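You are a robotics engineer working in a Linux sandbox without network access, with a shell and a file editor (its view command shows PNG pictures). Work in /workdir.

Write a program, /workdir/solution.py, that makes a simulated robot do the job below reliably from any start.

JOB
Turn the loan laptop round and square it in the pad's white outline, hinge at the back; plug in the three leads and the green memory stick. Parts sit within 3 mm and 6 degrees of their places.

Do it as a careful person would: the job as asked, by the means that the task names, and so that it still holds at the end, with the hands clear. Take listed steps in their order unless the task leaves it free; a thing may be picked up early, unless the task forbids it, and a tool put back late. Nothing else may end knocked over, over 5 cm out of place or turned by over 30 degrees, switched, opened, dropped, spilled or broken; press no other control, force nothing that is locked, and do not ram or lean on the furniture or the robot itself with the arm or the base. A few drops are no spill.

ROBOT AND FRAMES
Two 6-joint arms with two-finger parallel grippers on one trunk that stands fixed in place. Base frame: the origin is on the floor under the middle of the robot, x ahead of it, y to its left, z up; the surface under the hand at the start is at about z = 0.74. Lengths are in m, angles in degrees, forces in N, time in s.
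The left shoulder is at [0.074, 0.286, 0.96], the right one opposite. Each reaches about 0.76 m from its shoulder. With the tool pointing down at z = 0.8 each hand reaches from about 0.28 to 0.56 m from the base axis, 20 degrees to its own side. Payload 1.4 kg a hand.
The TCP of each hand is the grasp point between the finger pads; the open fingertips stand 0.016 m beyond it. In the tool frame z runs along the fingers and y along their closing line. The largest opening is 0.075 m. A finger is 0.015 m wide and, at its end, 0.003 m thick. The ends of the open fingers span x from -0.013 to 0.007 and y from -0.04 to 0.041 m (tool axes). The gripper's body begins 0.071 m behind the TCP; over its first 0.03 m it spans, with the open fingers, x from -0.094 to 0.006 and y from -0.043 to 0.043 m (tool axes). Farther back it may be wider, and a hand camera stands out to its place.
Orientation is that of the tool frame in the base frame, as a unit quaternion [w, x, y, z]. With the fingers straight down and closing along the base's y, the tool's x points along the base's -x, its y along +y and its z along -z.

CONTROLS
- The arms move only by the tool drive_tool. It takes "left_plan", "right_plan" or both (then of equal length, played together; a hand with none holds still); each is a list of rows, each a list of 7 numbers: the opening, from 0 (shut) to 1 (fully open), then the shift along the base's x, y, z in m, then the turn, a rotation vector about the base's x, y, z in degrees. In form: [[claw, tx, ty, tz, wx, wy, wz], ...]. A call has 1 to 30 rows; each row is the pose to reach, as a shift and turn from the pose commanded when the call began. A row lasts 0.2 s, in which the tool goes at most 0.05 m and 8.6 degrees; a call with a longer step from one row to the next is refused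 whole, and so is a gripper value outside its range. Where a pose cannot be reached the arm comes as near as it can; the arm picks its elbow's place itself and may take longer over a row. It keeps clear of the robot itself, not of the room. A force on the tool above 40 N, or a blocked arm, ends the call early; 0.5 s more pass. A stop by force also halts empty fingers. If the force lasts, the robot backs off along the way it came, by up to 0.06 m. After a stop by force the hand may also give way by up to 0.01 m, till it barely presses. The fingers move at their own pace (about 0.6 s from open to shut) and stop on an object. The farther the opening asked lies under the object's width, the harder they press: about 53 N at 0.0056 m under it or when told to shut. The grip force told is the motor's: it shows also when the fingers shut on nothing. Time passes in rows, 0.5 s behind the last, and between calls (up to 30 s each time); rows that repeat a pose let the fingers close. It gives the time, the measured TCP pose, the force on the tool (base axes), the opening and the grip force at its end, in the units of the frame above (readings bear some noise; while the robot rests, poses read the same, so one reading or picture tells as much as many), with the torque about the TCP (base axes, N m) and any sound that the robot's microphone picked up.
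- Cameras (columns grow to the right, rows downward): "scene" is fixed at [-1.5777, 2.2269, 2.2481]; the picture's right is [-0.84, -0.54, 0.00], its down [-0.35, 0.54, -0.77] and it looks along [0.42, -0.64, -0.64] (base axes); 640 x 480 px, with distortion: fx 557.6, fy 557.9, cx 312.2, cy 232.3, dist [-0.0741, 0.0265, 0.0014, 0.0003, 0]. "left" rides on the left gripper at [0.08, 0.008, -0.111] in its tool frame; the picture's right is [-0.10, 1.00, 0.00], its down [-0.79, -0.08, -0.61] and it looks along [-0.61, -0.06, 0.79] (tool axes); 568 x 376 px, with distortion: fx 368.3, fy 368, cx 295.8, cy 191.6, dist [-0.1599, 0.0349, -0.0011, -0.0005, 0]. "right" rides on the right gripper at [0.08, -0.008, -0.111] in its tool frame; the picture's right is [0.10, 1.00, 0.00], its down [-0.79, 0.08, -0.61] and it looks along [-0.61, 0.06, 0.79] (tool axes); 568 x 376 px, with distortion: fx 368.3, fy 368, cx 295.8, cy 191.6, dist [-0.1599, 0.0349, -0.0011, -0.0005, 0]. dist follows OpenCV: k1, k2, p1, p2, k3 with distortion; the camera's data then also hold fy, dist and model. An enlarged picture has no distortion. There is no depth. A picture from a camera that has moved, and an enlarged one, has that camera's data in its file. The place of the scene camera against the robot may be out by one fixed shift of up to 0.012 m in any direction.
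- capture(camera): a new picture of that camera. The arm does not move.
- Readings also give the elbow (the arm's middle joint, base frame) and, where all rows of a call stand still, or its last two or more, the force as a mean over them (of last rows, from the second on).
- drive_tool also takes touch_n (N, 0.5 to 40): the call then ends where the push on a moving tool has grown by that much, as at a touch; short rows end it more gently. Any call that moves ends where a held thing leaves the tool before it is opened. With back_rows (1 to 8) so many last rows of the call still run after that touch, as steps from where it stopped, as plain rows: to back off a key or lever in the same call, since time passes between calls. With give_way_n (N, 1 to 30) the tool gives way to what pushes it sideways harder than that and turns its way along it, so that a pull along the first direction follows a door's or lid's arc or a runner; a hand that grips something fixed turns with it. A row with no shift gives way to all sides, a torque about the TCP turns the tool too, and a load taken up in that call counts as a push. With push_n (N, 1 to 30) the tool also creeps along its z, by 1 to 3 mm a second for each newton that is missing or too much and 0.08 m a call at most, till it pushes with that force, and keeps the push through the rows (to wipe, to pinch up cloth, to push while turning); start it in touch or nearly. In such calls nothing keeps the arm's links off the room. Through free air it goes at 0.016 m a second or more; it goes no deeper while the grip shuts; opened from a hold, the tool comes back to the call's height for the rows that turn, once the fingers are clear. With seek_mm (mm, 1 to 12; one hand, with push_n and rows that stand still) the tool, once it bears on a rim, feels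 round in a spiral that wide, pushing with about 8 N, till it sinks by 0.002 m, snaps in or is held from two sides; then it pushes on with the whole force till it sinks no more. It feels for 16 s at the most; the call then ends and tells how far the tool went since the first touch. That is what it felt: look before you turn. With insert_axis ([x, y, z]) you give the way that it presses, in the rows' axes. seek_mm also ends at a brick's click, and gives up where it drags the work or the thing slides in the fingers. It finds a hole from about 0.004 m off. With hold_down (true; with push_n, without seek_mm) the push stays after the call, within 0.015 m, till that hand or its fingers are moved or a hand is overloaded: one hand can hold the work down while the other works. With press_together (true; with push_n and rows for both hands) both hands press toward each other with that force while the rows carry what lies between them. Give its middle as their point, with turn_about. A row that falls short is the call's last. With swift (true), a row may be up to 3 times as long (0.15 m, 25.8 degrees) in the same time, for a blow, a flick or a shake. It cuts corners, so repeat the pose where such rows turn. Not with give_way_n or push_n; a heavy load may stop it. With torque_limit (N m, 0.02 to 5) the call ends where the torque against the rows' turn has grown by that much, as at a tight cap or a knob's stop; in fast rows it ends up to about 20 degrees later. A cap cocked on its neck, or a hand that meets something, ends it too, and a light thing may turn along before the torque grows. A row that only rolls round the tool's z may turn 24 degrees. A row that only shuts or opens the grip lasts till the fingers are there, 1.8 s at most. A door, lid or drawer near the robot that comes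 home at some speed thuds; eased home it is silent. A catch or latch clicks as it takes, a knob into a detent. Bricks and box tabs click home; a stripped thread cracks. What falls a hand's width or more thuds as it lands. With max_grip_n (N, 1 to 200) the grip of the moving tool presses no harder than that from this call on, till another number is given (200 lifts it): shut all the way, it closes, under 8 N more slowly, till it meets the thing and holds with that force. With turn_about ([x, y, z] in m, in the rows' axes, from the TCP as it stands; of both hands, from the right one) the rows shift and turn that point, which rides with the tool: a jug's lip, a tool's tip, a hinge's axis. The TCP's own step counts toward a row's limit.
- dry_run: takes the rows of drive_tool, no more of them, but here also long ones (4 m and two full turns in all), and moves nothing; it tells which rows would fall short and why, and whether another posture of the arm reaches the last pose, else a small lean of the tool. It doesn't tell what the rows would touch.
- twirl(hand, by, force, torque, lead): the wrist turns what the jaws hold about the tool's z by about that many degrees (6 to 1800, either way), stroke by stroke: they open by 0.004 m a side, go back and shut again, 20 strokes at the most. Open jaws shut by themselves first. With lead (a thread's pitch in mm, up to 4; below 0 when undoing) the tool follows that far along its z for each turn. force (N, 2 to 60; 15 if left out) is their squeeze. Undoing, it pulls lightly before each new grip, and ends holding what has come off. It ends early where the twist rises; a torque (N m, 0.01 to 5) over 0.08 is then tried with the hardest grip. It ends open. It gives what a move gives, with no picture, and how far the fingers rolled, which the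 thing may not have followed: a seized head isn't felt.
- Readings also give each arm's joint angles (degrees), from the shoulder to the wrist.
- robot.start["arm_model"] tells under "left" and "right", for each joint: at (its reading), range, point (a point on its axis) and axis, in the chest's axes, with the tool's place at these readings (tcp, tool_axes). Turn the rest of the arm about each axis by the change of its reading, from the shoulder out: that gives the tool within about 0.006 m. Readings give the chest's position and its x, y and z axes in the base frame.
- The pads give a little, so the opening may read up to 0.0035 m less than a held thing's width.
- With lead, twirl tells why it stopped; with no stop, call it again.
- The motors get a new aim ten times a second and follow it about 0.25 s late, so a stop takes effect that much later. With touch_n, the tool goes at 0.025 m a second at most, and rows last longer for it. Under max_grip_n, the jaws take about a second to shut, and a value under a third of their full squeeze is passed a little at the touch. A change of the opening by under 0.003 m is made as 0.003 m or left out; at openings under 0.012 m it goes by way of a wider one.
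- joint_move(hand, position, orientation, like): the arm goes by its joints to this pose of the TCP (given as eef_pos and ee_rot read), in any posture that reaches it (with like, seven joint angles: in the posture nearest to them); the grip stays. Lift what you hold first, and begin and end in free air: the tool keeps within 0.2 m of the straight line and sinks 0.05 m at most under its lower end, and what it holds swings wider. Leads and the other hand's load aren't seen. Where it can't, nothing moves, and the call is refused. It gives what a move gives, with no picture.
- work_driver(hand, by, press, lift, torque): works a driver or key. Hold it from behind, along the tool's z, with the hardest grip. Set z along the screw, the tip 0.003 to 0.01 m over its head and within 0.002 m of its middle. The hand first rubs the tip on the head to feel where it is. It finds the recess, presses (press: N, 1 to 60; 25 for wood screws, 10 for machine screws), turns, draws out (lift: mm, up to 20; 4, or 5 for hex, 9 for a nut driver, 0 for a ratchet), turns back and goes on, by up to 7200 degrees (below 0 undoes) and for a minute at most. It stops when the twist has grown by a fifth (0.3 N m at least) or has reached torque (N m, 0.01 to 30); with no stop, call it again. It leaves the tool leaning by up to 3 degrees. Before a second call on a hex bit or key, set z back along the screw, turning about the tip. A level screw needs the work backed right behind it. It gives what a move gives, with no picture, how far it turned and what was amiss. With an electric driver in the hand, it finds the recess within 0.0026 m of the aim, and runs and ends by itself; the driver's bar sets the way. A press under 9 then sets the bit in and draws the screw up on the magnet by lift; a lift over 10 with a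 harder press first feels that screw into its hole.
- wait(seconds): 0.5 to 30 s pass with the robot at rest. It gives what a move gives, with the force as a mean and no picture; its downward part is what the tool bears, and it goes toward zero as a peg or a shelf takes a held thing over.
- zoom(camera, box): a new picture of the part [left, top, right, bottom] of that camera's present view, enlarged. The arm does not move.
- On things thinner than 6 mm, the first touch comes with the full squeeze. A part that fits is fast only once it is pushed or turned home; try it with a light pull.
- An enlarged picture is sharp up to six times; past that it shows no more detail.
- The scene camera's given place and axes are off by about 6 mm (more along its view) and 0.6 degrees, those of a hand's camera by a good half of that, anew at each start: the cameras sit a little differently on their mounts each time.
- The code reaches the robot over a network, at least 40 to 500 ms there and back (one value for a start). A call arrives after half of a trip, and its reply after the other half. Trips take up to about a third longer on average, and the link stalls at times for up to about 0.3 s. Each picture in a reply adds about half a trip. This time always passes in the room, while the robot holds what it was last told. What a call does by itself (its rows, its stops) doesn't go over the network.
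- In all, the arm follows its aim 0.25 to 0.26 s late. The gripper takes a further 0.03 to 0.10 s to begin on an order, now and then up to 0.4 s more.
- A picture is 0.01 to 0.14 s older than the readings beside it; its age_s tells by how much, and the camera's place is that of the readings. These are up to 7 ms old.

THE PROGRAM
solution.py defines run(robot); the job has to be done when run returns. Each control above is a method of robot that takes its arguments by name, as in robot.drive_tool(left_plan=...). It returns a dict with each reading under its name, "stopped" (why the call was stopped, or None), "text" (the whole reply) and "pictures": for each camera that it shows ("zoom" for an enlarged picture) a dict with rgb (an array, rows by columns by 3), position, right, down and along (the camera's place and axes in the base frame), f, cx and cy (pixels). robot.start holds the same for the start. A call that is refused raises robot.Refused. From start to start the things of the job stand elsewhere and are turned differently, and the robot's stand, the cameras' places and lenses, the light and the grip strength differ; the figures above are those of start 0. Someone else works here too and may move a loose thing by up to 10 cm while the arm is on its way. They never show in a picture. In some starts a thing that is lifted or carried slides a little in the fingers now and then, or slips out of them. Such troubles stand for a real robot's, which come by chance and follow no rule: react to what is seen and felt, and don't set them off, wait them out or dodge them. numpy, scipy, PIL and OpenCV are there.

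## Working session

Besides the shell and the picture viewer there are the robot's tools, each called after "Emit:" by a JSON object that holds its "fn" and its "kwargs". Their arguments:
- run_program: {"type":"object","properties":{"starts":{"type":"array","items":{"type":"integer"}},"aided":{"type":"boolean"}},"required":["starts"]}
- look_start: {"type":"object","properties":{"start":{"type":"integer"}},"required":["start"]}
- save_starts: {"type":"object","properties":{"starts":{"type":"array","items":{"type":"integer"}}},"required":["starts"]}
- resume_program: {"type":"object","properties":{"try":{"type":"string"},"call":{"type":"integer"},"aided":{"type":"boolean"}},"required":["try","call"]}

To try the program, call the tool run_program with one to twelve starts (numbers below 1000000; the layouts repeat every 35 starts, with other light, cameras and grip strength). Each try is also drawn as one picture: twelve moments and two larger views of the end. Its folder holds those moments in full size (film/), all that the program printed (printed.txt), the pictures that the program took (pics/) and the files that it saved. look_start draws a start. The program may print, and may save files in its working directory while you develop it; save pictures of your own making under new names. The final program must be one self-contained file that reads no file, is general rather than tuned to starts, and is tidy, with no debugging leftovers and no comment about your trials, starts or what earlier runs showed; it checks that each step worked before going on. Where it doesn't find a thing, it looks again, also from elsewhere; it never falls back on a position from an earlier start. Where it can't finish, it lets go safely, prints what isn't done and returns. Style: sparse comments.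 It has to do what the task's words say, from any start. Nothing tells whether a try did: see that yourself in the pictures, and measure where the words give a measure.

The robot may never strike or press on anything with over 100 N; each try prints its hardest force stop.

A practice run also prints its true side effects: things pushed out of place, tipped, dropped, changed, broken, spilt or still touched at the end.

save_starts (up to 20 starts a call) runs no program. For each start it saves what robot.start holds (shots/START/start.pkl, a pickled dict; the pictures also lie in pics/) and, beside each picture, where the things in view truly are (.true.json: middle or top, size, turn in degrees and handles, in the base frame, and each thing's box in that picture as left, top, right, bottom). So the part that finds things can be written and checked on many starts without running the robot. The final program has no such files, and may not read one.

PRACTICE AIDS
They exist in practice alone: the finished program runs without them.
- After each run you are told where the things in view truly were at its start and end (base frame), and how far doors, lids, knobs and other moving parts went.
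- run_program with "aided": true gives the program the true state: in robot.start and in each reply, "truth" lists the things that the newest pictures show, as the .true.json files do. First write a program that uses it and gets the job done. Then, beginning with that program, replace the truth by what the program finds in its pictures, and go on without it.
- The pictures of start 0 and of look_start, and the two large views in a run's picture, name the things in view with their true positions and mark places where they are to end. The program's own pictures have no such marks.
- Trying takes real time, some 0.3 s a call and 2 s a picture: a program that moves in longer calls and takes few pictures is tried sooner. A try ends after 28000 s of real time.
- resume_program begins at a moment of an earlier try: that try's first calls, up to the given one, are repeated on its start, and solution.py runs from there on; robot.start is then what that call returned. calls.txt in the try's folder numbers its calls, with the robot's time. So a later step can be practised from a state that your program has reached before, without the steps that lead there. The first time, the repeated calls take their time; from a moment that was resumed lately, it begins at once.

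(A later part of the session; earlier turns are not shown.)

```bash
cd /workdir && sed -n 830,1200p solution.py
```

```text
    @property
    def laptop(self):
        return np.r_[self.x[4:6], wrap(self.x[6])]

    @staticmethod
    def sag(arm, q):
        """How each flex term turns the joints under the arm's own weight."""
        tcp, R, J, P = arm.chain(q)
        masses = ((P[1] + P[2]) / 2, 10), ((P[2] + P[3]) / 2, 8), ((P[3] + P[4]) / 2, 4), (tcp + R @ [0.03, 0, -0.11], 9)
        torque = [sum(weight * np.cross(EZ, p - P[j]) @ J[3:, j] for p, weight in masses[j - 1:]) for j in range(1, 5)]
        return np.vstack([np.zeros(4), np.diag(torque), np.zeros(4)])

    def offsets(self, arm, q):
        x = self.x[self.at[arm]:]
        return x[:6] + x[6:12] + self.sag(arm, q) @ x[12:16]

    def to_pad(self, p):
        return (p - self.x[self.ORIGIN]) @ rz(self.x[self.YAW])

    def to_base(self, p):
        return p @ rz(self.x[self.YAW]).T + self.x[self.ORIGIN]

    def tool(self, arm, q=None):
        """Where the tool truly is when the joints read q."""
        q = arm.q if q is None else q
        p, R = arm.chain(q + self.offsets(arm, q))[:2]
        return self.to_pad(p), rz(-self.x[self.YAW]) @ R

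    def tip(self, arm, q=None):
        p, R = self.tool(arm, q)
        return p + R @ FINGERTIP

    def joints(self, arm, p, R):
        """The readings that put the tool at this pose, and their margin to the limits."""
        q, margin = arm.solve(self.to_base(p), rz(self.x[self.YAW]) @ R)
        q = q - self.offsets(arm, q)
        return q, min(margin, (q - arm.limits[:, 0]).min(), (arm.limits[:, 1] - q).min())

    def reach(self, arm, tip, R):
        """The readings that put the fingertips at this place."""
        q, margin = self.joints(arm, tip - R @ FINGERTIP, R)
        if margin < -3 * DEG:
            raise Trouble(f"a place is out of the {arm.hand} hand's reach")
        return np.clip(q, arm.limits[:, 0] + DEG, arm.limits[:, 1] - DEG)

    def place_camera(self, view):
        """Set the view's pose from the state; gives how camera and laptop depend on the state."""
        arm, at = view.arm, self.at[view.arm]
        tcp, R, J, _ = arm.chain(view.q + self.offsets(arm, view.q))
        lever, back = R @ (view.mount + self.x[at + 16:at + 19]), rz(-self.x[self.YAW])
        view.p, view.R = self.to_pad(tcp + lever), back @ R @ rmat(self.x[at + 19:at + 22]) @ view.mount_axes
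        view.laptop = self.laptop
        J = np.vstack([back @ (J[:3] - skew(lever) @ J[3:]), back @ J[3:]])
        H = np.zeros((9, len(self.x)))
        H[:3, :3], H[:6, 3], H[6:, self.LAPTOP] = -back, np.r_[np.cross(view.p, EZ), -EZ], np.eye(3)
        H[:6, at:at + 16] = np.hstack([J, J, J @ self.sag(arm, view.q)])
        H[:3, at + 16:at + 19] = H[3:6, at + 19:at + 22] = back @ R
        return H

    def moved(self, arm):
        """Let the joints' play drift with the way that they have gone since the last picture."""
        keep = 0.97 * np.exp(-norm(arm.q - self.seen_at[arm]) / (25 * DEG))
        i = np.arange(6, 12) + self.at[arm]
        self.x[i] *= keep
        self.P[i] *= keep
        self.P[:, i] *= keep
        self.P[i, i] += (1 - keep ** 2) * self.PLAY ** 2
        self.seen_at[arm] = arm.q.copy()

    def expect_laptop(self, pose, spread):
        """Take the laptop to be at this pose, give or take so many metres."""
        self.x[self.LAPTOP] = pose
        self.P[self.LAPTOP] = self.P[:, self.LAPTOP] = 0
        self.P[self.LAPTOP, self.LAPTOP] = np.diag([1, 1, 40]) * spread ** 2

    def update(self, misses, sigma):
        """Take in a measurement whose misses should be nought, unless it is far off; tells whether it was taken."""
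        def at(x):
            self.x = x
            return np.atleast_1d(misses())

        x = self.x
        r, J = linearise(at, x)
        weight = np.linalg.inv(J @ self.P @ J.T + sigma ** 2 * np.eye(len(r)))
        gain = self.P @ J.T @ weight * (r @ weight @ r < 25)
        self.x, self.P = x - gain @ r, self.P - gain @ J @ self.P
        return gain.any()

    def sight_fingers(self, view):
        """Learn from the fingertips' place in the picture how the camera sits on the hand."""
        pixel, at = fingertip_pixel(view), self.at[view.arm] + 16
        seen = lambda x: view.pixels((FINGERTIP - view.mount - x[:3]) @ rmat(x[3:6]) @ view.mount_axes)
        if pixel is not None and self.update(lambda: seen(self.x[at:]) - pixel, 0.3):
            self.sighted.add(view.arm)

    def align(self, view, start, with_laptop=True):
        """Fit camera and laptop to the picture's edges; gives the new state and how well it fits."""
        H = self.place_camera(view)
        S = H @ self.P @ H.T + 1e-10 * np.eye(9)
        prior, p0, R0, pose0, x = np.linalg.inv(S), view.p, view.R, self.laptop, np.r_[start, 0, 0, 0]
        info, ports = None, list(view.ports.items()) * with_laptop
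        for reach in (14, 14, 10, 6, 4, 3):
            view.p, view.R = p0 + x[:3], rmat(x[3:6]) @ R0
            marks = match_marks(view, pose0 + x[6:], reach)
            for (part, pixel), axis in itertools.product(ports, np.eye(2)):
                marks = [np.append(column, [row], 0) for column, row in zip(marks, (part.port, pixel, axis, True, True, PORT, 4))]
            P, hit, normal, found, due, kind, group = marks
            wanted = with_laptop | (kind <= LINE)
            found &= wanted & (np.bincount(group[found], minlength=5) >= [5, 5, 5, 5, 0])[group]

            def misses(y):
                W = np.where(kind[:, None] > LINE, from_laptop(pose0 + y[6:], P), P)
                return ((view.pixels((W - p0 - y[:3]) @ rmat(y[3:6]) @ R0) - hit) * normal).sum(1)

            for _ in range(3):
                r, J = linearise(misses, x)
                scale = reach / 3.5
                slack = 0 if info is None or reach < 6 else 4 * (J @ np.linalg.inv(info) * J).sum(1)
                w = WEIGHT[kind] * found / (1 + r ** 2 / (scale ** 2 + slack)) ** 2 / min(scale, 1.4) ** 2
                info = J.T @ (J * w[:, None]) + prior
                x = x - np.linalg.solve(info, J.T @ (w * r) + prior @ x)
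        good, after, gain = found & (np.abs(r) < 1.6), np.linalg.inv(info), self.P @ H.T @ prior
        hits, due = (np.bincount(group[part], minlength=5) * [1, 1, 1, 1, 8] for part in (good, good | wanted & due))
        sound = x @ prior @ x < 70 and (hits + (10 if hits[4] else 4) > 0.6 * due).all() and hits.sum() > (0.6 if hits[4] else 0.7) * due.sum()
        return dict(x=self.x + gain @ x, P=self.P - gain @ (S - after) @ gain.T, sound=sound, pad=hits[:2].sum(),
                    laptop=hits[2:].sum(), score=2 * hits.sum() - due.sum(), both=hits[2:4].min() >= 6 or hits[4] > 16)

    def spread(self):
        """How unsure the laptop's corners are, in metres."""
        return np.sqrt(np.diag(self.P)[self.LAPTOP] @ [1, 1, 0.03])

    def observe(self, view, other):
        """Take in a picture. Its 'placed' tells whether the pad was made out, its 'sound' whether the laptop was too."""
        self.moved(view.arm)
        if view.arm not in self.sighted:
            self.sight_fingers(view)
        H = self.place_camera(view)
        tcp, R, _, P = other.chain(other.q)
        for a, b, radius in ((P[2], P[3], 0.05), (P[3], tcp - 0.09 * R[:, 2], 0.07), (tcp - 0.06 * R[:, 2], tcp, 0.04),
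                             (tcp + R @ [0.08, 0, -0.11], tcp + R @ [-0.06, 0, -0.09], 0.05)):
            view.cover(self.to_pad(a), self.to_pad(b), radius)
        view.boxes = [part.box(part.pose or part.seat(self.laptop)) for part in self.parts if part.pose or part.home]
        pixels = {part: part.port_pixel(view) for part in self.parts if self.found}
        view.ports = {part: pixel for part, pixel in pixels.items() if pixel is not None}
        starts = [np.zeros(6)]
        if (H @ self.P @ H.T)[3:6, 3:6].trace() > (1.2 * DEG) ** 2:
            starts += pad_guesses(view, 0.03 if self.found else 0.2, 2.5 * DEG)
        self.P[self.LAPTOP, self.LAPTOP] += np.diag([1, 1, 40]) * 0.0003 ** 2
        fit = self.found and self.track(view, starts, True) or self.search(view, starts)
        view.sound = bool(fit)
        fit = fit or self.found and self.track(view, starts, False)
        view.placed = bool(fit)
        if fit:
            self.x, self.P, self.found = fit['x'], (fit['P'] + fit['P'].T) / 2, True
        self.place_camera(view)

    def track(self, view, starts, with_laptop):
        """Fit the picture from where things are expected, if need be with more play in the joints."""
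        P, joints = self.P, np.arange(6, 12) + self.at[view.arm]
        for play in (0, 3 * self.PLAY):
            self.P = P.copy()
            self.P[joints, joints] += play ** 2
            fit = max((self.align(view, start, with_laptop) for start in starts), key=lambda fit: fit['score'])
            self.P = P
            if fit['sound'] and fit['pad'] + fit['laptop'] > (20 if len(starts) == 1 else 70):
                return fit
        return None

    def search(self, view, starts):
        """Look for the laptop anywhere on the pad; once it has been found, it is known roughly which way round it lies."""
        x, P, fits = self.x.copy(), self.P.copy(), []
        for start in starts:
            self.place_camera(view)
            view.p, view.R = view.p + start[:3], rmat(start[3:]) @ view.R
            poses = [pose + [0, 0, turn] for pose in laptop_guesses(view) for turn in (0, np.pi)] if view.p[2] > 0.18 else []
            if self.found:
                poses = [x[self.LAPTOP]] + [pose for pose in poses if abs(wrap(pose[2] - x[6])) < 60 * DEG]
            for pose in poses:
                self.expect_laptop(pose, 0.015 if self.found else 0.02)
                fits.append(self.align(view, start))
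        self.x, self.P = x, P
        fits.sort(key=lambda fit: -fit['score'])
        if not (fits and fits[0]['sound'] and fits[0]['both'] and fits[0]['pad'] > 30 and fits[0]['laptop'] > 35):
            return None
        rivals = [fit['score'] for fit in fits if abs(wrap(fit['x'][6] - fits[0]['x'][6])) > 0.5]
        return max(rivals, default=-np.inf) < fits[0]['score'] - 30 and fits[0]


def facing(heading, tilt=0.0, roll=0.0):
    """Tool axes: the camera looks toward heading, the fingers lean that way by tilt and to its left by roll."""
    return rz(heading) @ about(EX, roll) @ about(EY, -tilt) @ DOWN


class Eyes:
    """Takes pictures and keeps the world up to date with them."""

    REST = np.array([0.24, 0.44, 0.93])
    FIRST_LOOKS = ((0.27, 0.2, 1.0), (0.27, 0.08, 0.97), (0.27, 0.33, 0.98), (0.33, 0.2, 0.97), (0.3, 0.44, 0.97))
    RIGHT_LOOKS = ((0.28, -0.03, 0.93), (0.33, -0.1, 0.92), (0.24, 0.03, 0.91), (0.25, -0.12, 0.95))

    def __init__(self, body, world):
        self.body, self.world = body, world
        self.last = {arm: View(body.robot.start['pictures'][arm.hand], arm) for arm in body.arms}

    def other(self, arm):
        return self.body.right if arm is self.body.left else self.body.left

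    def resting(self, arm):
        return arm.solve(self.REST * [1, arm.side, 1], facing(-arm.side * 30 * DEG))[0]

    def capture(self, arm):
        picture = self.body.robot.capture(camera=arm.hand)['pictures'][arm.hand]
        arm.catch_up(picture)
        return View(picture, arm)

    def look(self, arm):
        view = self.last[arm] = self.capture(arm)
        self.world.observe(view, self.other(arm))
        return view

    def sight_fingers(self, arm):
        """Show the camera its own fingertips against bare desk."""
        for dx, dy in itertools.product((0, 0.05), (0, -0.06, 0.05)):
            if arm not in self.world.sighted:
                self.body.go(arm, arm.solve((self.REST + [dx, dy, 0]) * [1, arm.side, 1], DOWN)[0])
                self.world.sight_fingers(self.capture(arm))

    def close_up(self, view, P, half_width):
        """An enlarged picture round the point P."""
        (h, w), uv = view.lum.shape, view.project(P)
        half = np.clip(half_width * view.f[0] / ((P - view.p) @ view.R[:, 2]), w / 12, w / 4) * np.array([1, h / w])
        middle = np.clip(uv, half, [w, h] - half)
        box = [int(round(u)) for u in np.r_[middle - half, middle + half]]
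        picture = self.body.robot.zoom(camera=view.arm.hand, box=box)['pictures']['zoom']
        view.arm.catch_up(picture)
        zoom = View(picture, view.arm, view)
        self.world.place_camera(zoom)
        return zoom

    def look_over(self, P, worth):
        """Look with the right hand from where it sees most of these points; gives the view and which it shows well."""
        body, world, arm = self.body, self.world, self.body.right
        plan, rated = copy.copy(self.last[arm]), []
        clear = cv2.erode(1 - finger_mask(arm.hand, 0, plan.free.shape).astype(np.uint8), disk(45), borderValue=0) > 0
        shown = lambda view: view.inside(clear, view.project(P)) & (norm(P - view.p, axis=1) < 1.4 * view.p[2])
        middle = worth ** 4 @ P / (worth ** 4).sum()
        for dx, dy, tilt, turn in itertools.product(np.arange(-0.27, 0.1, 0.06), np.arange(-0.12, 0.13, 0.06),
                                                    (-28, -12, 4, 20), (-0.5, 0, 0.5)):
            p = np.r_[middle[:2] + [dx, dy], 0.16]
            way = world.to_base(p) - arm.points[0]
            R = facing(np.arctan2(way[1], way[0]) + turn, tilt * DEG)
            q, margin = world.joints(arm, p, R)
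            if margin > 8 * DEG and world.to_base(p)[0] > 0.22 and p[0] < 0.15 and p[1] < -0.1:
                plan.p, plan.R = p + R @ plan.mount, R @ plan.mount_axes
                rated.append((worth @ shown(plan) / worth.sum() - 0.02 * norm(q - arm.q), q))
        for _, q in sorted(rated, key=lambda item: -item[0])[:30]:
            if body.can_go(arm, q):
                self.travel(arm, q)
                body.grip(arm, 0, hold=1)
                body.anchor(arm, q)
                view = self.look(arm)
                return view, shown(view)
        raise Trouble('the right hand found no place to look from')

    def viewpoints(self, arm):
        """Joint angles from which this hand would see the laptop, best first."""
        world, pose, found = self.world, self.world.laptop, []
        view = copy.copy(self.last[arm])
        view.free = ~finger_mask(arm.hand, arm.claw, view.free.shape)
        away = world.tool(self.other(arm))[0]
        for dx, dy, z, turn, tilt in itertools.product((-0.2, -0.13, -0.06, 0.01), np.arange(-0.4, 0.41, 0.1),
                                                       (0.16, 0.22), (-0.3, 0.3), (0, -0.35)):
            p = np.array([pose[0] + dx, pose[1] + dy, z])
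            R = facing(np.arctan2(-dy, 0.04 - dx) + turn, tilt)
            q, margin = world.joints(arm, p, R)
            base = world.to_base(p)
            if margin < 5 * DEG or base[0] < 0.22 or arm.side * base[1] < -0.12 or norm((p - away)[:2]) < 0.3:
                continue
            view.p, view.R = p + R @ view.mount, R @ view.mount_axes
            worth = np.ones(4)
            for kind, group, _, W, _, _ in marks_in_view(view, pose):
                weight = (0.2 if kind == FOOT else 1) * (0.35 / norm(W - view.p, axis=1)) ** 2
                worth += np.bincount(group, np.minimum(weight, 1.5), 4)
            found.append((np.array([0.7, 0.7, 1, 1]) @ (1 / worth) + 0.01 * norm(q - arm.q), q))
        return [q for _, q in sorted(found, key=lambda item: item[0])]

    def travel(self, arm, *path, floor=0.06):
        """Go through path, rising first if the fingertips are below floor."""
        p, R = self.world.tool(arm)
        rise = floor - self.world.tip(arm)[2]
        first = [self.world.joints(arm, p + rise * EZ, R)[0]] if rise > 0.005 else []
        self.body.go(arm, *first, *path)

    def rest(self, arm):
        if norm(arm.q - self.resting(arm)) > 10 * DEG:
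            self.travel(arm, self.resting(arm))

    def begin(self):
        """Bring both hands to known places and shut them."""
        body = self.body
        for arm in (body.right, body.left):
            body.anchor(arm, self.resting(arm))
            arm.claw = 0.0
        body.play({arm: [arm.aim] for arm in body.arms}, hold=3)
        self.sight_fingers(body.right)

    def locate(self):
        """Find the pad and the laptop afresh, first with the left hand's camera, then with the right one's."""
        body, world = self.body, self.world
        world.found = False
        for arm in (body.right, body.left):
            self.rest(arm)
            arm.claw = 0.0
        for heading, p in itertools.product((0, 25 * DEG, -25 * DEG), np.array(self.FIRST_LOOKS)):
            body.go(body.left, body.left.solve(p, facing(heading))[0])
            if self.look(body.left).sound:
                break
        else:
            raise Trouble('the pad and the laptop were not found')
        self.rest(body.left)
        corner = world.to_base(np.r_[-OUTLINE, 0])
        for p in np.array(self.RIGHT_LOOKS):
            p[1] += min(corner[1], 0.0)
            body.go(body.right, body.right.solve(p, facing(np.arctan2(corner[1] + 0.06 - p[1], corner[0] + 0.12 - p[0])))[0])
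            if self.look(body.right).placed:
                return
        raise Trouble('the right hand could not find the pad')

    def survey(self, first, spread):
        """Look from as many places as it takes to be this sure of the laptop, if need be with the other hand too."""
        for arm in (first, self.other(first)):
            self.rest(self.other(arm))
            arm.claw, tried = 0.0, []
            for _ in range(4):
                fresh = [q for q in self.viewpoints(arm) if all(norm(q - old) > 30 * DEG for old in tried)]
                if not fresh:
                    break
                tried.append(fresh[0])
                self.travel(arm, fresh[0])
                self.body.anchor(arm, fresh[0])
                if self.look(arm).sound:
                    if self.world.spread() < spread:
                        return
                    spread *= 1.5
                elif len(tried) > 1:
                    self.world.expect_laptop(self.world.laptop, 0.015)
        self.world.found = False
        raise Trouble('the laptop could not be seen well enough')


def slide(pose, twist, length):
    """The laptop's pose after a push of this length; the twist is in its own frame."""
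    turn = twist[..., 2] * length
    way, angle = length * np.sinc(turn / (2 * np.pi)), pose[..., 2] + turn / 2
    cos, sin = np.cos(angle) * way, np.sin(angle) * way
    return pose + np.stack([cos * twist[..., 0] - sin * twist[..., 1], sin * twist[..., 0] + cos * twist[..., 1], turn], -1)


def carried(pose, P):
    """Points of the laptop, seen from above, for many poses at once."""
    cos, sin = np.cos(pose[..., 2]), np.sin(pose[..., 2])
    return pose[..., :2] + np.stack([cos * P[..., 0] - sin * P[..., 1], sin * P[..., 0] + cos * P[..., 1]], -1)


def misfit(pose):
    return norm(pose[..., :2], axis=-1) + 0.2 * np.abs(wrap(pose[..., 2]))


class Pusher:
    """Moves the laptop by pushing at its sides with shut fingers."""
```

```bash
cd /workdir && sed -n 1200,1560p solution.py
```

```text
    """Moves the laptop by pushing at its sides with shut fingers."""

    GYRATION, FRICTION, HEIGHT, STAND_OFF = 0.155, 5.5, 0.0065, 0.016
    TILTS = (0.13, 0.2, 0.35, 0.47, 0.53, 0.585, 0.635), (-15, -3, 0, 11, 21, 32, 42)
    POSTURES = (), (0, 6), (1, 6), (1, 12)
    APPROACH, RETREAT = ((0.012, 0.045), (0.012, 0.022), (0.012, 0)), ((0.012, 0.002), (0.016, 0.02), (0.016, 0.05))

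    def __init__(self, eyes):
        self.eyes, self.body, self.world = eyes, eyes.body, eyes.world
        rows = []
        for axis, sign, share, slant in itertools.product((0, 1), (-1, 1), np.linspace(-1, 1, 9), (0, -0.2, 0.2)):
            out = sign * np.eye(3)[axis]
            contact = out * HALF[axis] + np.eye(3)[1 - axis] * share * (HALF[1 - axis] - 0.028)
            force = rz(slant) @ -out
            spin = np.cross(contact, force)[2] / self.GYRATION ** 2
            speed = -(force + spin * np.cross(EZ, contact)) @ out
            rows.append((contact, out, force * self.FRICTION / np.hypot(1, spin * self.GYRATION),
                         np.r_[force[:2], spin] / speed, np.full(3, abs(slant))))
        self.contact, self.out, self.force, self.twist, slants = np.array(rows).transpose(1, 0, 2)
        self.slanted, self.effort = slants[:, 0] > 0, 1.15

    def strain(self, arm, tip):
        """How far the arm has to stretch to these places; infinite where the hand may not go."""
        base = tip + self.world.x[:2]
        r = norm(base - arm.points[0, :2], axis=-1)
        clear = (base[..., 0] > np.interp(r, (0.17, 0.25), (0.203, 0.183))) & (arm.side * base[..., 1] > -0.16)
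        clear &= (tip[..., 0] < 0.2) & (tip[..., 1] > -0.235)
        return np.where(clear & (r > self.TILTS[0][0]) & (r < self.TILTS[0][-1]), r, np.inf)

    def remaining(self, pose):
        """How much pushing is left; too near the trunk the fingers have no room, and the laptop has to be walked out."""
        return misfit(pose) + 8 * np.maximum(min(0.318 - self.world.x[0], -0.0015) - pose[..., 0], 0)

    def plan(self, pose, barred, depth=4, width=40):
        """The first stroke (arm, contact, length) of the best series that a beam search finds."""
        poses, costs, firsts, best = pose[None], np.zeros(1), None, (np.inf, None)
        fee = min(0.07 * self.remaining(pose), 0.012)
        plugged = np.any([part.home & (norm((self.contact - part.port)[:, :2], axis=1) < 0.02) for part in self.world.parts], 0)
        for _ in range(depth):
            lengths = np.minimum(self.remaining(poses), 0.13)[:, None, None] * np.array([0.15, 0.3, 0.45, 0.6, 0.8, 1.0, 1.2])
            start = poses[:, None, None]
            end, half = (slide(start, self.twist[:, None], lengths * share) for share in (1, 0.5))
            tips = carried(start, (self.contact + self.STAND_OFF * self.out)[:, None]), carried(end, self.contact[:, None])
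            strains = np.array([np.maximum(*(self.strain(arm, tip) for tip in tips)) for arm in self.body.arms])
            strains[:, :, plugged] = np.inf
            if firsts is None:
                for arm, contact in barred:
                    strains[self.body.arms.index(arm), :, norm(self.contact - contact, axis=1) < 0.01] = np.inf
            cost = costs[:, None, None] + fee + lengths * (0.15 + 0.06 * self.slanted[:, None] + 0.3 * np.maximum(
                strains.min(0).clip(0, 1) - 0.55, 0)) + 3 * (self.trespass(half) + self.trespass(end))
            cost[np.isinf(strains.min(0))] = np.inf
            total = (cost + self.remaining(end)).ravel()
            order = np.argsort(total)[:8 * width]
            cells = np.round(end.reshape(-1, 3)[order] * [1, 1, 0.2] / min(0.12 * self.remaining(pose), 0.02))
            order = order[np.sort(np.unique(cells, axis=0, return_index=True)[1])][:width]
            order = order[np.isfinite(total[order])]
            if not len(order):
                break
            n, k, m = np.unravel_index(order, cost.shape)
            firsts = ([firsts[i] for i in n] if firsts else
                      [(self.body.arms[strains[:, 0, i, j].argmin()], i, lengths[0, 0, j]) for i, j in zip(k, m)])
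            poses, costs = end[n, k, m], cost[n, k, m]
            best = min(best, (total[order[0]], firsts[0]), key=lambda item: item[0])
        if best[1] is None:
            raise Trouble('no side of the laptop is in reach')
        return best[1]

    @staticmethod
    def trespass(pose):
        """How far the laptop would stand toward the leaflet, the plugs or the table's edges."""
        cos, sin = np.abs(np.cos(pose[..., 2])), np.abs(np.sin(pose[..., 2]))
        x, y, a, b = pose[..., 0], pose[..., 1], HALF[0] * cos + HALF[1] * sin, HALF[0] * sin + HALF[1] * cos
        return sum(np.maximum(over, 0) for over in (x + a - 0.235, -0.215 - y + b, -0.225 - x + a, y + b - 0.44))

    def hand_at(self, arm, tip, turn=0, lean=-90):
        """Tool axes for working at this place: in the arm's own plane, leaning out as far as it needs.

        To clear the trunk, the hand can turn straight ahead (by a share) and lean away from it (by at least so many degrees).
        """
        way = self.world.to_base(tip)[:2] - arm.points[0, :2]
        heading = np.arctan2(way[1], way[0])
        R = facing(heading, np.interp(norm(way), *self.TILTS) * DEG) @ rz(turn * heading)
        return about(EY, max(lean * DEG + np.arcsin(R[0, 2]), 0)) @ R

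    def touching(self, arm, k, start, posture, length, gap=0.0, rise=0.0):
        """Joint angles with the fingers at contact k after a push of this length, and the force for sliding on."""
        pose = slide(start, self.twist[k], length)
        contact, out = from_laptop(pose, self.contact[k]), rz(pose[2]) @ self.out[k]
        R = self.hand_at(arm, contact + self.STAND_OFF * out, *posture)
        flank = (FINGER @ R.T @ -out).max()
        tip = contact + (gap + flank) * out + (self.HEIGHT + rise) * EZ
        force = rz(pose[2]) @ self.force[k] - 0.6 * norm(self.force[k]) * max(R[:, 2] @ out, 0) * EZ
        return self.world.reach(arm, tip, R), force

    def course(self, arm, k, length):
        """The course of a push (as a function like touching) in the first posture that has room for it, or None."""
        for posture in self.POSTURES:
            along = functools.partial(self.touching, arm, k, self.world.laptop, posture)
            with contextlib.suppress(Trouble):
                down, up = ([along(s, *place)[0] for place in way] for s, way in ((0, self.APPROACH), (length, self.RETREAT)))
                pushing = [q + arm.load(share * self.effort * force, q)
                           for q, force in map(along, np.linspace(0, length + 0.005, 4)) for share in (0.6, 1.3)]
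                if self.body.can_go(arm, *down, down[2] + arm.lead(down[2], down[2] - down[1]), *pushing, *up):
                    return along
        return None

    def stroke(self, arm, k, length):
        """Carry out one push; tells whether the hand could go there."""
        body, world, pose = self.body, self.world, self.world.laptop
        self.eyes.rest(self.eyes.other(arm))
        arm.claw = 0.0
        along = self.course(arm, k, length)
        if along is None:
            return False
        self.eyes.travel(arm, *(along(0, *place)[0] for place in self.APPROACH))
        if world.tip(arm)[2] > LID - 0.006:
            return True
        q, force = along(0, gap=-0.002)
        body.play({arm: arm.ramp(q + arm.lead(q, q - arm.q) + arm.load(0.35 * force), 3)}, hold=2)
        if length > 0.02 or misfit(slide(pose, self.twist[k], length)) > 0.06:
            length = self.sweep(arm, k, pose, along, length - 0.003)
        else:
            length = self.nudge(arm, k, pose, force, length)
        body.go(arm, *(along(length, *place)[0] for place in self.RETREAT), hold=0)
        world.expect_laptop(slide(pose, self.twist[k], length), 0.001 + 0.12 * length)
        return True

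    def sweep(self, arm, k, pose, along, length):
        """Slide the laptop along in one move, and learn what force that takes; gives how far it went."""
        path = [along(s) for s in np.r_[np.linspace(0, length, 3 + int(length / 0.01)), length + 0.008]]
        aims = [q + arm.load(self.effort * force, q) + arm.lead(q, ahead - q) for (q, force), (ahead, _) in zip(path, path[1:])]
        self.body.play({arm: arm.ramp(aims[0], 2) + aims[1:]}, hold=1)
        end = slide(pose, self.twist[k], length)
        short = (self.world.tip(arm) - self.world.tip(arm, path[-2][0])) @ rz(end[2]) @ self.out[k]
        if self.world.tip(arm)[2] < LID - 0.008:
            self.effort = np.clip(self.effort + np.clip(12 * short, -0.1, 0.1), 0.9, 1.8)
        return length - np.clip(short, -0.02, 0.03)

    def nudge(self, arm, k, pose, force, length):
        """Tap the laptop along in steps that shrink toward the end; gives how far it went."""
        inward = rz(pose[2]) @ -self.out[k]
        way = rz(pose[2]) @ (self.twist[k] * [1, 1, 0] + self.twist[k, 2] * np.cross(EZ, self.contact[k]))
        rest, start, gone, strength = arm.aim, None, 0.0, 0.6 * self.effort
        for _ in range(45):
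            aim = rest + arm.step(gone * way)
            self.body.play({arm: [aim + arm.load(strength * force), aim]}, hold=1, swift=True)
            start = self.world.tip(arm) if start is None else start
            step = (self.world.tip(arm) - start) @ inward - gone
            gone += step
            left = length - gone
            if left < max(0.0003, 0.4 * step):
                break
            pace = 0.2 if left > 0.004 else 0.12
            strength += pace if step < 0.1 * left else pace / 3 if step < 0.3 * left else -0.2 if step > 0.8 * left else 0
            strength = min(strength, 2.4 * self.effort, 15 / norm(force))
        return gone

    def squared(self, within):
        pose = self.world.laptop
        return norm(pose[:2]) < within and abs(pose[2]) < within / 0.14

    def push(self):
        """Make the best stroke that a hand can reach; gives that hand's arm."""
        barred = []
        for _ in range(20):
            arm, k, length = self.plan(self.world.laptop, barred)
            if self.stroke(arm, k, length):
                return arm
            barred.append((arm, self.contact[k]))
        raise Trouble('no side of the laptop is in reach')

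    def square(self):
        """Push until the laptop stands in the outline."""
        for _ in range(35):
            if self.squared(0.0012):
                return
            self.eyes.survey(self.push(), max(0.001, 0.05 * misfit(self.world.laptop)))
        raise Trouble('the laptop would not settle in the outline')


def yaw_of(R):
    return np.arctan2(-R[0, 1], R[1, 1])


class Grip:
    """A way to take a part: by its sides, or by its ends if it only has to be shifted."""

    def __init__(self, part, tilt, roll=0, by_ends=False):
        self.part, self.tilt, self.roll, self.by_ends = part, tilt * DEG, roll * DEG, by_ends
        self.width = 2 * part.half[1] + part.nose if by_ends else 2 * part.half[0]
        self.opening = self.width + (0.02 if by_ends else 0.022)
        self.drawback = (8 + 0.05 * abs(tilt + 25) if by_ends else 0.15 * abs(tilt - 30) + 0.7 * abs(roll)) * DEG

    @classmethod
    def choices(cls, part):
        yield from (cls(part, tilt, roll) for tilt in (14, 22, 30, 38) for roll in range(-28, 29, 7))
        if not part.corded:
            yield from (cls(part, tilt, by_ends=True) for tilt in (-45, -35, -25, -10, 10, 30))

    def at(self, pose):
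        """Where the fingertips go, and the tool's axes, for a part that lies at this pose."""
        part, yaw, sin = self.part, yaw_of(pose[1]), np.sin(self.tilt)
        if self.by_ends:
            spot = [0.005 * sin - 0.004 * np.cos(self.tilt), part.nose / 2, 0.006 * max(-sin, 0)]
        else:
            spot = [0, part.half[1] - 0.02 - 0.003 * (not part.corded), self.width / 2 * abs(np.sin(self.roll))]
        return pose[0] + rz(yaw) @ spot - part.half[2] * EZ, facing(yaw + np.pi / 2 * (not self.by_ends), self.tilt, self.roll)

    def at_port(self, world, arm):
        """The turn about its own axis (only a round plug may have one) at which the part goes in, and the ease of it."""
        rated = []
        for twist in np.arange(0, 21 if self.part.round else 1, 4) * DEG:
            R = about(EY, -twist) @ facing(np.pi / 2, self.tilt)
            margin = world.joints(arm, self.part.port - [0, 0.02, 0.005] - R @ FINGERTIP, R)[1]
            rated.append((min(margin, 32 * DEG) - twist, twist))
        return max(rated)[::-1]


class Fetcher:
    """Finds the parts and handles them with the right hand."""

    HOVER = 0.035
    DESK = np.array([[x, y, 0] for x in np.arange(-0.27, 0.28, 0.02) for y in np.arange(-0.47, -0.18, 0.02)])

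    def __init__(self, eyes):
        self.eyes, self.body, self.world, self.arm = eyes, eyes.body, eyes.world, eyes.body.right
        self.source = self.grip = None

    def fetch(self, part):
        """Search the desk beside the ports, the likeliest place first, and take the part."""
        odds = (1 + (norm(self.DESK - part.whereabouts, axis=1) / 0.07) ** 2) ** -2
        for _ in range(8):
            view, shown = self.eyes.look_over(self.DESK, odds)
            odds = odds * (1 - 0.85 * shown)
            for pose in part.find(view, self.DESK.mean(0), 0.26)[:3]:
                loose = norm(pose[0] - part.seat(self.world.laptop)[0]) > 0.008
                if loose and norm(self.DESK - pose[0], axis=1).min() < 0.025 and self.pick(part, pose):
                    return
        raise Trouble(f'the {part.name} could not be found and picked up')

    def pick(self, part, pose):
        """Take the part from about this pose, shifting it first if it lies awkwardly; tells whether the hand has it."""
        for _ in range(4):
            pose = self.hover(part, pose)
            if pose is None:
                break
            part.whereabouts = pose[0]
            if self.take(part, pose):
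                if not self.grip.by_ends:
                    self.gauge(part)
                    return True
                pose = self.lay(part, part.lying(part.port[0] + 0.008, -0.285, 0))
        return False

    def lift(self, R):
        """The way up from a part that keeps it midway between the fingers."""
        return self.HOVER * unit(EZ - R[2, 1] * R[:, 1])

    def choose_grip(self, part, pose):
        """The handiest grip that the arm can reach, or None."""
        world, arm, rated = self.world, self.arm, []
        for grip in Grip.choices(part):
            spot, R = grip.at(pose)
            path, margins = zip(*(world.joints(arm, spot + shift - R @ FINGERTIP, R)
                                  for shift in (self.lift(R), [-0.01, 0, -0.008])))
            later = 32 * DEG if grip.by_ends else grip.at_port(world, arm)[1]
            if min(margins) > 3 * DEG:
                rated.append((min(*margins, 25 * DEG) + 0.6 * later - grip.drawback, grip, path))
        rated.sort(key=lambda item: -item[0])
        return next((grip for _, grip, path in rated if self.body.can_go(arm, *path)), None)

    def hover(self, part, pose):
        """Bring the open hand over the part; gives its pose as seen from there, or None."""
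        arm = self.arm
        for _ in range(4):
            self.grip = self.choose_grip(part, pose)
            if self.grip is None:
                break
            spot, R = self.grip.at(pose)
            arm.claw = self.grip.opening / OPENING
            self.eyes.travel(arm, self.world.reach(arm, spot + self.lift(R), R), floor=0.045)
            view = self.eyes.look(arm)
            found = part.find(view, pose[0], 0.12, pose)
            if not found:
                break
            before, pose = pose, min(found, key=lambda other: norm(other[0] - pose[0]))
            if norm(pose[0] - before[0]) < 0.012 and norm(rvec(pose[1] @ before[1].T)) < 10 * DEG:
                return part.fit(self.eyes.close_up(view, pose[0], 0.04), pose, part.LYING, (0.002, 0.001, 0.0006))[0]
        return None

    def creep(self, q, force=np.zeros(3)):
        """One short move toward q, with the lead that friction and this force need."""
        arm, way = self.arm, q - self.arm.q
        self.body.play({arm: arm.ramp(q + arm.lead(q, way) + arm.load(force, q))}, hold=2)
        if not force.any():
            arm.learn(q, way)

    def take(self, part, pose):
        """Go down to the desk and shut the fingers; tells whether they have the part between them."""
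        body, world, arm = self.body, self.world, self.arm
        spot, R = self.grip.at(pose)
        arm.extra[:] = 0
        body.go(arm, world.reach(arm, spot + 0.018 * EZ, R))
        for height in (0.01, 0.003):
            self.creep(world.reach(arm, spot + (height + 0.011 * abs(np.sin(self.grip.roll))) * EZ, R))
        self.creep(world.reach(arm, spot, R), -2.5 * EZ)
        if self.grip.roll:
            body.grip(arm, self.grip.width + 0.007)
            self.creep(world.reach(arm, spot, R), -3.5 * EZ)
        body.grip(arm, 0)
        if abs(arm.gap - self.grip.width + 0.0008) > (0.0035 if self.grip.by_ends else 0.0015):
            self.let_go(part)
            return False
        p, R = compose(inverse(world.tool(arm)), pose)
        self.source, part.grasp = pose, (p * [1, self.grip.by_ends, 1], R)
        return True

    def gauge(self, part):
        """Work out how the part sits in the fingers, while they and it still touch the desk."""
        world, arm, desk = self.world, self.arm, 0 if on_pad(self.source[0]) else TABLE
        view, cant = self.look(part), abs(world.tool(arm)[1][2, 1])
        world.update(lambda: world.tip(arm)[2] - desk - cant * (arm.gap / 2 + 0.003), 0.0007 + 0.002 * cant)
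        world.place_camera(view)
        p, R = world.tool(arm)
        across = R[:, 1] * np.sign(part.grasp[1][1, 0])
        ahead = unit(np.cross(EZ, across))
        axes = np.column_stack([across, ahead, np.cross(across, ahead)])
        height = desk + part.fillet + np.abs(axes[2]) @ (part.half - part.fillet)
        part.grasp = compose(inverse((p, R)), (np.r_[self.held(part)[0][:2], height], axes))
        sigma = np.array([0.0001, 0.0025, 0.0004 + 0.002 * cant, 0.5 * DEG, 0.1 * DEG, 0.1 * DEG])
        self.source = self.fit_held(part, view, sigma, 0.0025)[0]
        part.grasp = compose(inverse(world.tool(arm)), self.source)

    def follow_slide(self, part, view):
        """Gauge the part anew if the picture shows that it has sunk in the fingers."""
        sigma, tip = np.array([0.0001, 0.002, 0.003, 4 * DEG, 0.1 * DEG, 0.1 * DEG]), (part.half[1] + part.nose) * EY
        pose, share = self.fit_held(part, view, sigma, 0.005, 0.0025)
        p, R = compose(inverse(self.held(part)), pose)
        if share > 0.75 and (p + R @ tip)[2] < -0.0013:
            part.grasp = compose(part.grasp, (p, R))

    def held(self, part):
        return compose(self.world.tool(self.arm), part.grasp)

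    def holding(self, part, pose):
        """Joint angles that bring the held part to this pose."""
        p, R = compose(pose, inverse(part.grasp))
        return self.world.reach(self.arm, p + R @ FINGERTIP, R)

    def look(self, part):
        part.pose = self.held(part)
        return self.eyes.look(self.arm)

    def fit_held(self, part, view, sigma, *reaches):
        """The pose of the part in the fingers as an enlarged picture shows it, and the share of its outline found."""
        zoom = self.eyes.close_up(view, self.held(part)[0], 0.028)
        return part.fit(zoom, self.held(part), sigma, (*reaches, 0.001, 0.0006), True)

    def carry(self, part, *poses):
        """Lift the held part just clear of the others and take it through these poses."""
        p, R = self.held(part)
```

```bash
cd /workdir && sed -n 1560,1840p solution.py
```

```text
        p, R = self.held(part)
        self.body.go(self.arm, *(self.holding(part, pose) for pose in ((np.r_[p[:2], 0.03], R), *poses)))
        self.check_hold(part)

    def check_hold(self, part):
        if self.arm.gap < self.grip.width - 0.004:
            part.whereabouts = self.held(part)[0]
            raise Trouble(f'the {part.name} slipped out of the fingers')

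    def lay(self, part, pose):
        """Put the held part down at this pose, and give that back."""
        self.carry(part, (pose[0] + 0.022 * EZ, pose[1]), (pose[0] + 0.008 * EZ, pose[1]))
        self.creep(self.holding(part, pose), -1.5 * EZ)
        self.let_go(part)
        return pose

    def let_go(self, part):
        body, world, arm = self.body, self.world, self.arm
        body.play({arm: [arm.q]}, hold=1)
        body.grip(arm, self.grip.opening)
        part.pose = part.grasp = None
        p, R = world.tool(arm)
        body.go(arm, *(world.joints(arm, p + rise * EZ, R)[0] for rise in (0.02, 0.04)))


class Plugger:
    """Pushes the parts into their ports with the right hand while the left one backs the laptop."""

    FORCES = (4, 6, 9, 12, 15, 18, 21, 24, 27)
    FLEX, PARTLY_IN = 0.0003, 0.0035

    def __init__(self, pusher):
        self.pusher, self.eyes, self.body, self.world = pusher, pusher.eyes, pusher.body, pusher.world
        self.fetcher, self.arm, self.helper = Fetcher(self.eyes), self.body.right, self.body.left
        self.braced = None

    def plug(self, part):
        self.brace(part)
        self.fetcher.fetch(part)
        part.twist = self.fetcher.grip.at_port(self.world, self.arm)[0]
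        self.fetcher.carry(part, self.before_port(part, [0, -0.035, 0.02]))
        self.insert(part)
        self.fetcher.let_go(part)
        self.unbrace()
        part.home = True
        if not self.seen_home(part, self.eyes.look(self.arm)):
            self.inspect([part])

    def check_laptop(self):
        if not self.pusher.squared(0.004):
            raise Trouble('the laptop has moved')

    def brace(self, part):
        """Set the left fingers against the laptop's far side, in line with the port."""
        body, world, arm = self.body, self.world, self.helper

        def fingers(gap, rise):
            edge = from_laptop(world.laptop, np.array([part.port[0], HALF[1], 0.007]))
            R = about(EX, 12 * DEG) @ self.pusher.hand_at(arm, edge)
            return world.reach(arm, edge + ((FINGER @ R.T @ -EY).max() + gap) * EY + rise * EZ, R)

        if world.tool(self.arm)[0][1] > -OUTLINE[1]:
            self.eyes.rest(self.arm)
        arm.claw = 0.0
        self.eyes.travel(arm, fingers(0.014, 0.045), floor=0.05)
        body.anchor(arm, fingers(0.014, 0.045))
        self.eyes.look(arm)
        self.check_laptop()
        self.braced = arm.q.copy()
        body.go(arm, fingers(0.013, 0.022), fingers(0.012, 0))
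        if world.tip(arm)[2] > LID - 0.008:
            raise Trouble('the left fingers found no room behind the laptop')
        touch = fingers(0, 0)
        body.play({arm: arm.ramp(touch + arm.lead(touch, touch - arm.q) + arm.load(-2 * EY), 4)}, hold=2)
        self.braced = arm.q.copy()

    def unbrace(self):
        if self.braced is not None:
            p, R = self.world.tool(self.helper)
            self.braced = None
            self.body.go(self.helper, *(self.world.joints(self.helper, p + way, R)[0]
                                        for way in ([0, 0.012, 0], [0, 0.015, 0.05])), hold=0)

    def before_port(self, part, offset):
        """The part's pose when its nose's tip is at this offset from the port."""
        p, R = part.seat(self.world.laptop)
        return p + rz(self.world.laptop[2]) @ (offset - part.nose * EY), R

    def nose(self, part):
        """The offset of the held part's nose from its port."""
        p, R = self.fetcher.held(part)
        return to_laptop(self.world.laptop, p + R[:, 1] * (part.half[1] + part.nose)) - part.port

    def slope(self, part):
        """How steeply the camera looks down on the port. The part's place is least sure along that line."""
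        way = to_laptop(self.world.laptop, self.eyes.last[self.arm].p) - part.port
        return way[2] / way[1]

    def presenting(self, part, aside, depth):
        """Joint angles with the nose at this depth on the line of sight that passes the port so far aside."""
        offset = [aside[0], depth, aside[1] + self.slope(part) * min(depth, 0.002)]
        return self.fetcher.holding(part, self.before_port(part, offset))

    def bearing(self, part):
        """How far aside of the port the nose's line of sight passes."""
        x, y, z = self.nose(part)
        return np.array([x, z - self.slope(part) * min(y, 0.002)])

    def insert(self, part):
        """Feel for the port, each time at the likeliest place that is left, until the part snaps in."""
        grid = np.stack(np.meshgrid(*[np.linspace(-0.005, 0.005, 41)] * 2), -1)
        odds = (1 + (norm(grid, axis=-1) / 0.0012) ** 2) ** -2
        for attempt in range(6):
            aside = grid.reshape(-1, 2)[cv2.GaussianBlur(odds, (0, 0), 3).argmax()]
            self.line_up(part, aside)
            tried = self.press(part, aside, thorough=attempt % 3 == 2)
            for _ in range(2):
                if not self.body.snapped and self.nose(part)[1] > self.PARTLY_IN:
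                    self.press(part, self.bearing(part), thorough=True)
            if self.body.snapped:
                return
            odds *= 1 - 0.85 * np.exp(-0.5 * (norm(grid - tried, axis=-1) / 0.001) ** 2)
            self.draw_back(part)
        raise Trouble(f'the {part.name} would not go in')

    def draw_back(self, part):
        offset = self.nose(part) * [1, 0, 1] - 0.015 * EY
        self.body.go(self.arm, self.fetcher.holding(part, self.before_port(part, offset)))

    def line_up(self, part, aside):
        """Look at the port, then bring the nose up to it."""
        fetcher = self.fetcher
        self.arm.extra *= 0.5
        self.body.go(self.arm, fetcher.holding(part, self.before_port(part, [0, -0.028, 0.003])))
        fetcher.check_hold(part)
        fetcher.follow_slide(part, fetcher.look(part))
        self.check_laptop()
        for depth in (-0.022, -0.017, -0.013, -0.01, -0.007):
            fetcher.creep(self.presenting(part, aside, depth))
        fetcher.look(part)
        self.body.snapped = False
        for step in range(12):
            depth, astray = self.nose(part)[1], norm(self.bearing(part) - aside) > 0.0012 and step < 5
            if depth > 0.0005:
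                break
            fetcher.creep(self.presenting(part, aside, depth + (0.0007 if astray and depth > -0.006 else 0.0025)))

    def press(self, part, aside, thorough):
        """Push harder and harder until the part snaps in or proves to bear on the rim; gives where it first bore."""
        ahead = lambda: self.presenting(part, aside, self.nose(part)[1] + 0.001)
        for _ in range(5):
            q, way = ahead(), ahead() - self.arm.q
            self.squeeze(q, part, 2)
            if norm(self.bearing(part) - aside) < 0.001 or self.nose(part)[1] > self.PARTLY_IN:
                break
            self.arm.learn(q, way)
        tried, start = self.bearing(part), self.nose(part)[1]
        for force in self.FORCES:
            self.squeeze(ahead(), part, force)
            depth = self.nose(part)[1] - self.FLEX * force
            stuck = force >= 12 and depth < min(start + 0.0005, 0.0045) and not thorough
            astray = norm(self.bearing(part) - aside) > 0.0045 and depth < start + 0.002
            if self.body.snapped or stuck or astray:
                break
        self.squeeze(self.arm.q, part, 0, rows=5)
        self.world.expect_laptop(self.world.laptop, 0.001)
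        return tried

    def squeeze(self, q, part, force, rows=3):
        """Push the part toward q with this force, and the laptop back with nearly as much."""
        arm, helper, inward = self.arm, self.helper, rz(self.world.laptop[2])[:, 1]
        counter = max(force - 2.0, 1.5) * (-inward - 0.4 * EZ)
        self.body.play({arm: arm.ramp(q + arm.lead(q, q - arm.q) + arm.load(force * inward, q, part.grasp[0]), rows),
                        helper: helper.ramp(self.braced + helper.load(counter, self.braced, FINGERTIP - 0.017 * EZ), rows)},
                       hold=2)

    def seen_home(self, part, view):
        """Whether this picture shows the part in its port."""
        seat = part.seat(self.world.laptop)
        if not view.inside(view.free, view.project(seat[0])):
            return False
        sigma = np.array([0.002, 0.004, 0.0005, DEG, DEG, 3 * DEG])
        pose, share = part.fit(self.eyes.close_up(view, seat[0], 0.035), seat, sigma, (0.004, 0.002, 0.001, 0.0006))
        return share > 0.4 and norm(pose[0] - seat[0]) < 0.003

    def inspect(self, parts):
        """Look from above whether these parts are in their ports; one that is twice seen not to be has to go in again."""
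        doubts = {part: 0 for part in parts}
        for _ in range(5):
            if doubts:
                seats = np.array([part.seat(self.world.laptop)[0] for part in doubts])
                view, shown = self.eyes.look_over(seats, np.ones(len(seats)))
                for part, clear in zip(list(doubts), shown):
                    doubts[part] += clear
                    if self.seen_home(part, view):
                        del doubts[part]
                    elif doubts[part] > 1:
                        part.home, part.whereabouts = False, part.port
                        raise Trouble(f'the {part.name} is not in its port')

    def free_hands(self):
        """Put down what the hand holds, and take the fingers from the laptop."""
        fetcher = self.fetcher
        try:
            for part in self.world.parts:
                if part.grasp and self.arm.gap > 0.005:
                    if self.nose(part)[1] > -0.012:
                        self.draw_back(part)
                    fetcher.lay(part, fetcher.source)
        finally:
            for part in self.world.parts:
                if part.grasp:
                    fetcher.let_go(part)
            self.unbrace()


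class Job:
    """The steps in their order; after any trouble it frees the hands, looks again and goes on with what is left."""

    ROUNDS, TRIES = 20, 5

    def __init__(self, robot):
        self.body = Body(robot)
        self.world = World(self.body)
        self.eyes = Eyes(self.body, self.world)
        self.pusher = Pusher(self.eyes)
        self.plugger = Plugger(self.pusher)
        self.begun, self.tries = False, {part: 0 for part in self.world.parts}

    def attempt(self, step):
        try:
            step()
            return True
        except (Trouble, self.body.robot.Refused, ValueError, IndexError, cv2.error) as trouble:
            print('Trouble:', trouble)
            return False

    def square(self, within):
        """Look where the laptop is, and square it if it stands farther off than this."""
        self.eyes.survey(self.body.right, max(0.001, 0.05 * misfit(self.world.laptop)))
        if not self.pusher.squared(within):
            self.pusher.square()

    def work(self):
        if not self.begun:
            self.eyes.begin()
            self.begun = True
        if self.world.found:
            self.square(0.002)
        else:
            self.eyes.locate()
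            self.pusher.square()
        for part in self.world.parts:
            if not part.home and self.tries[part] < self.TRIES:
                self.tries[part] += 1
                self.plugger.plug(part)
        self.square(0.0016)
        self.eyes.rest(self.body.left)
        self.plugger.inspect([part for part in self.world.parts if part.home])

    def run(self):
        for _ in range(self.ROUNDS):
            if self.attempt(self.work):
                break
            self.attempt(self.plugger.free_hands)
        for arm in self.body.arms:
            self.attempt(lambda: self.eyes.rest(arm))
        if not (self.world.found and self.pusher.squared(0.003)):
            print('Not done: the laptop is not square in the outline.')
        for part in self.world.parts:
            if not part.home:
                print(f'Not done: the {part.name} is not plugged in.')


def run(robot):
    Job(robot).run()
```

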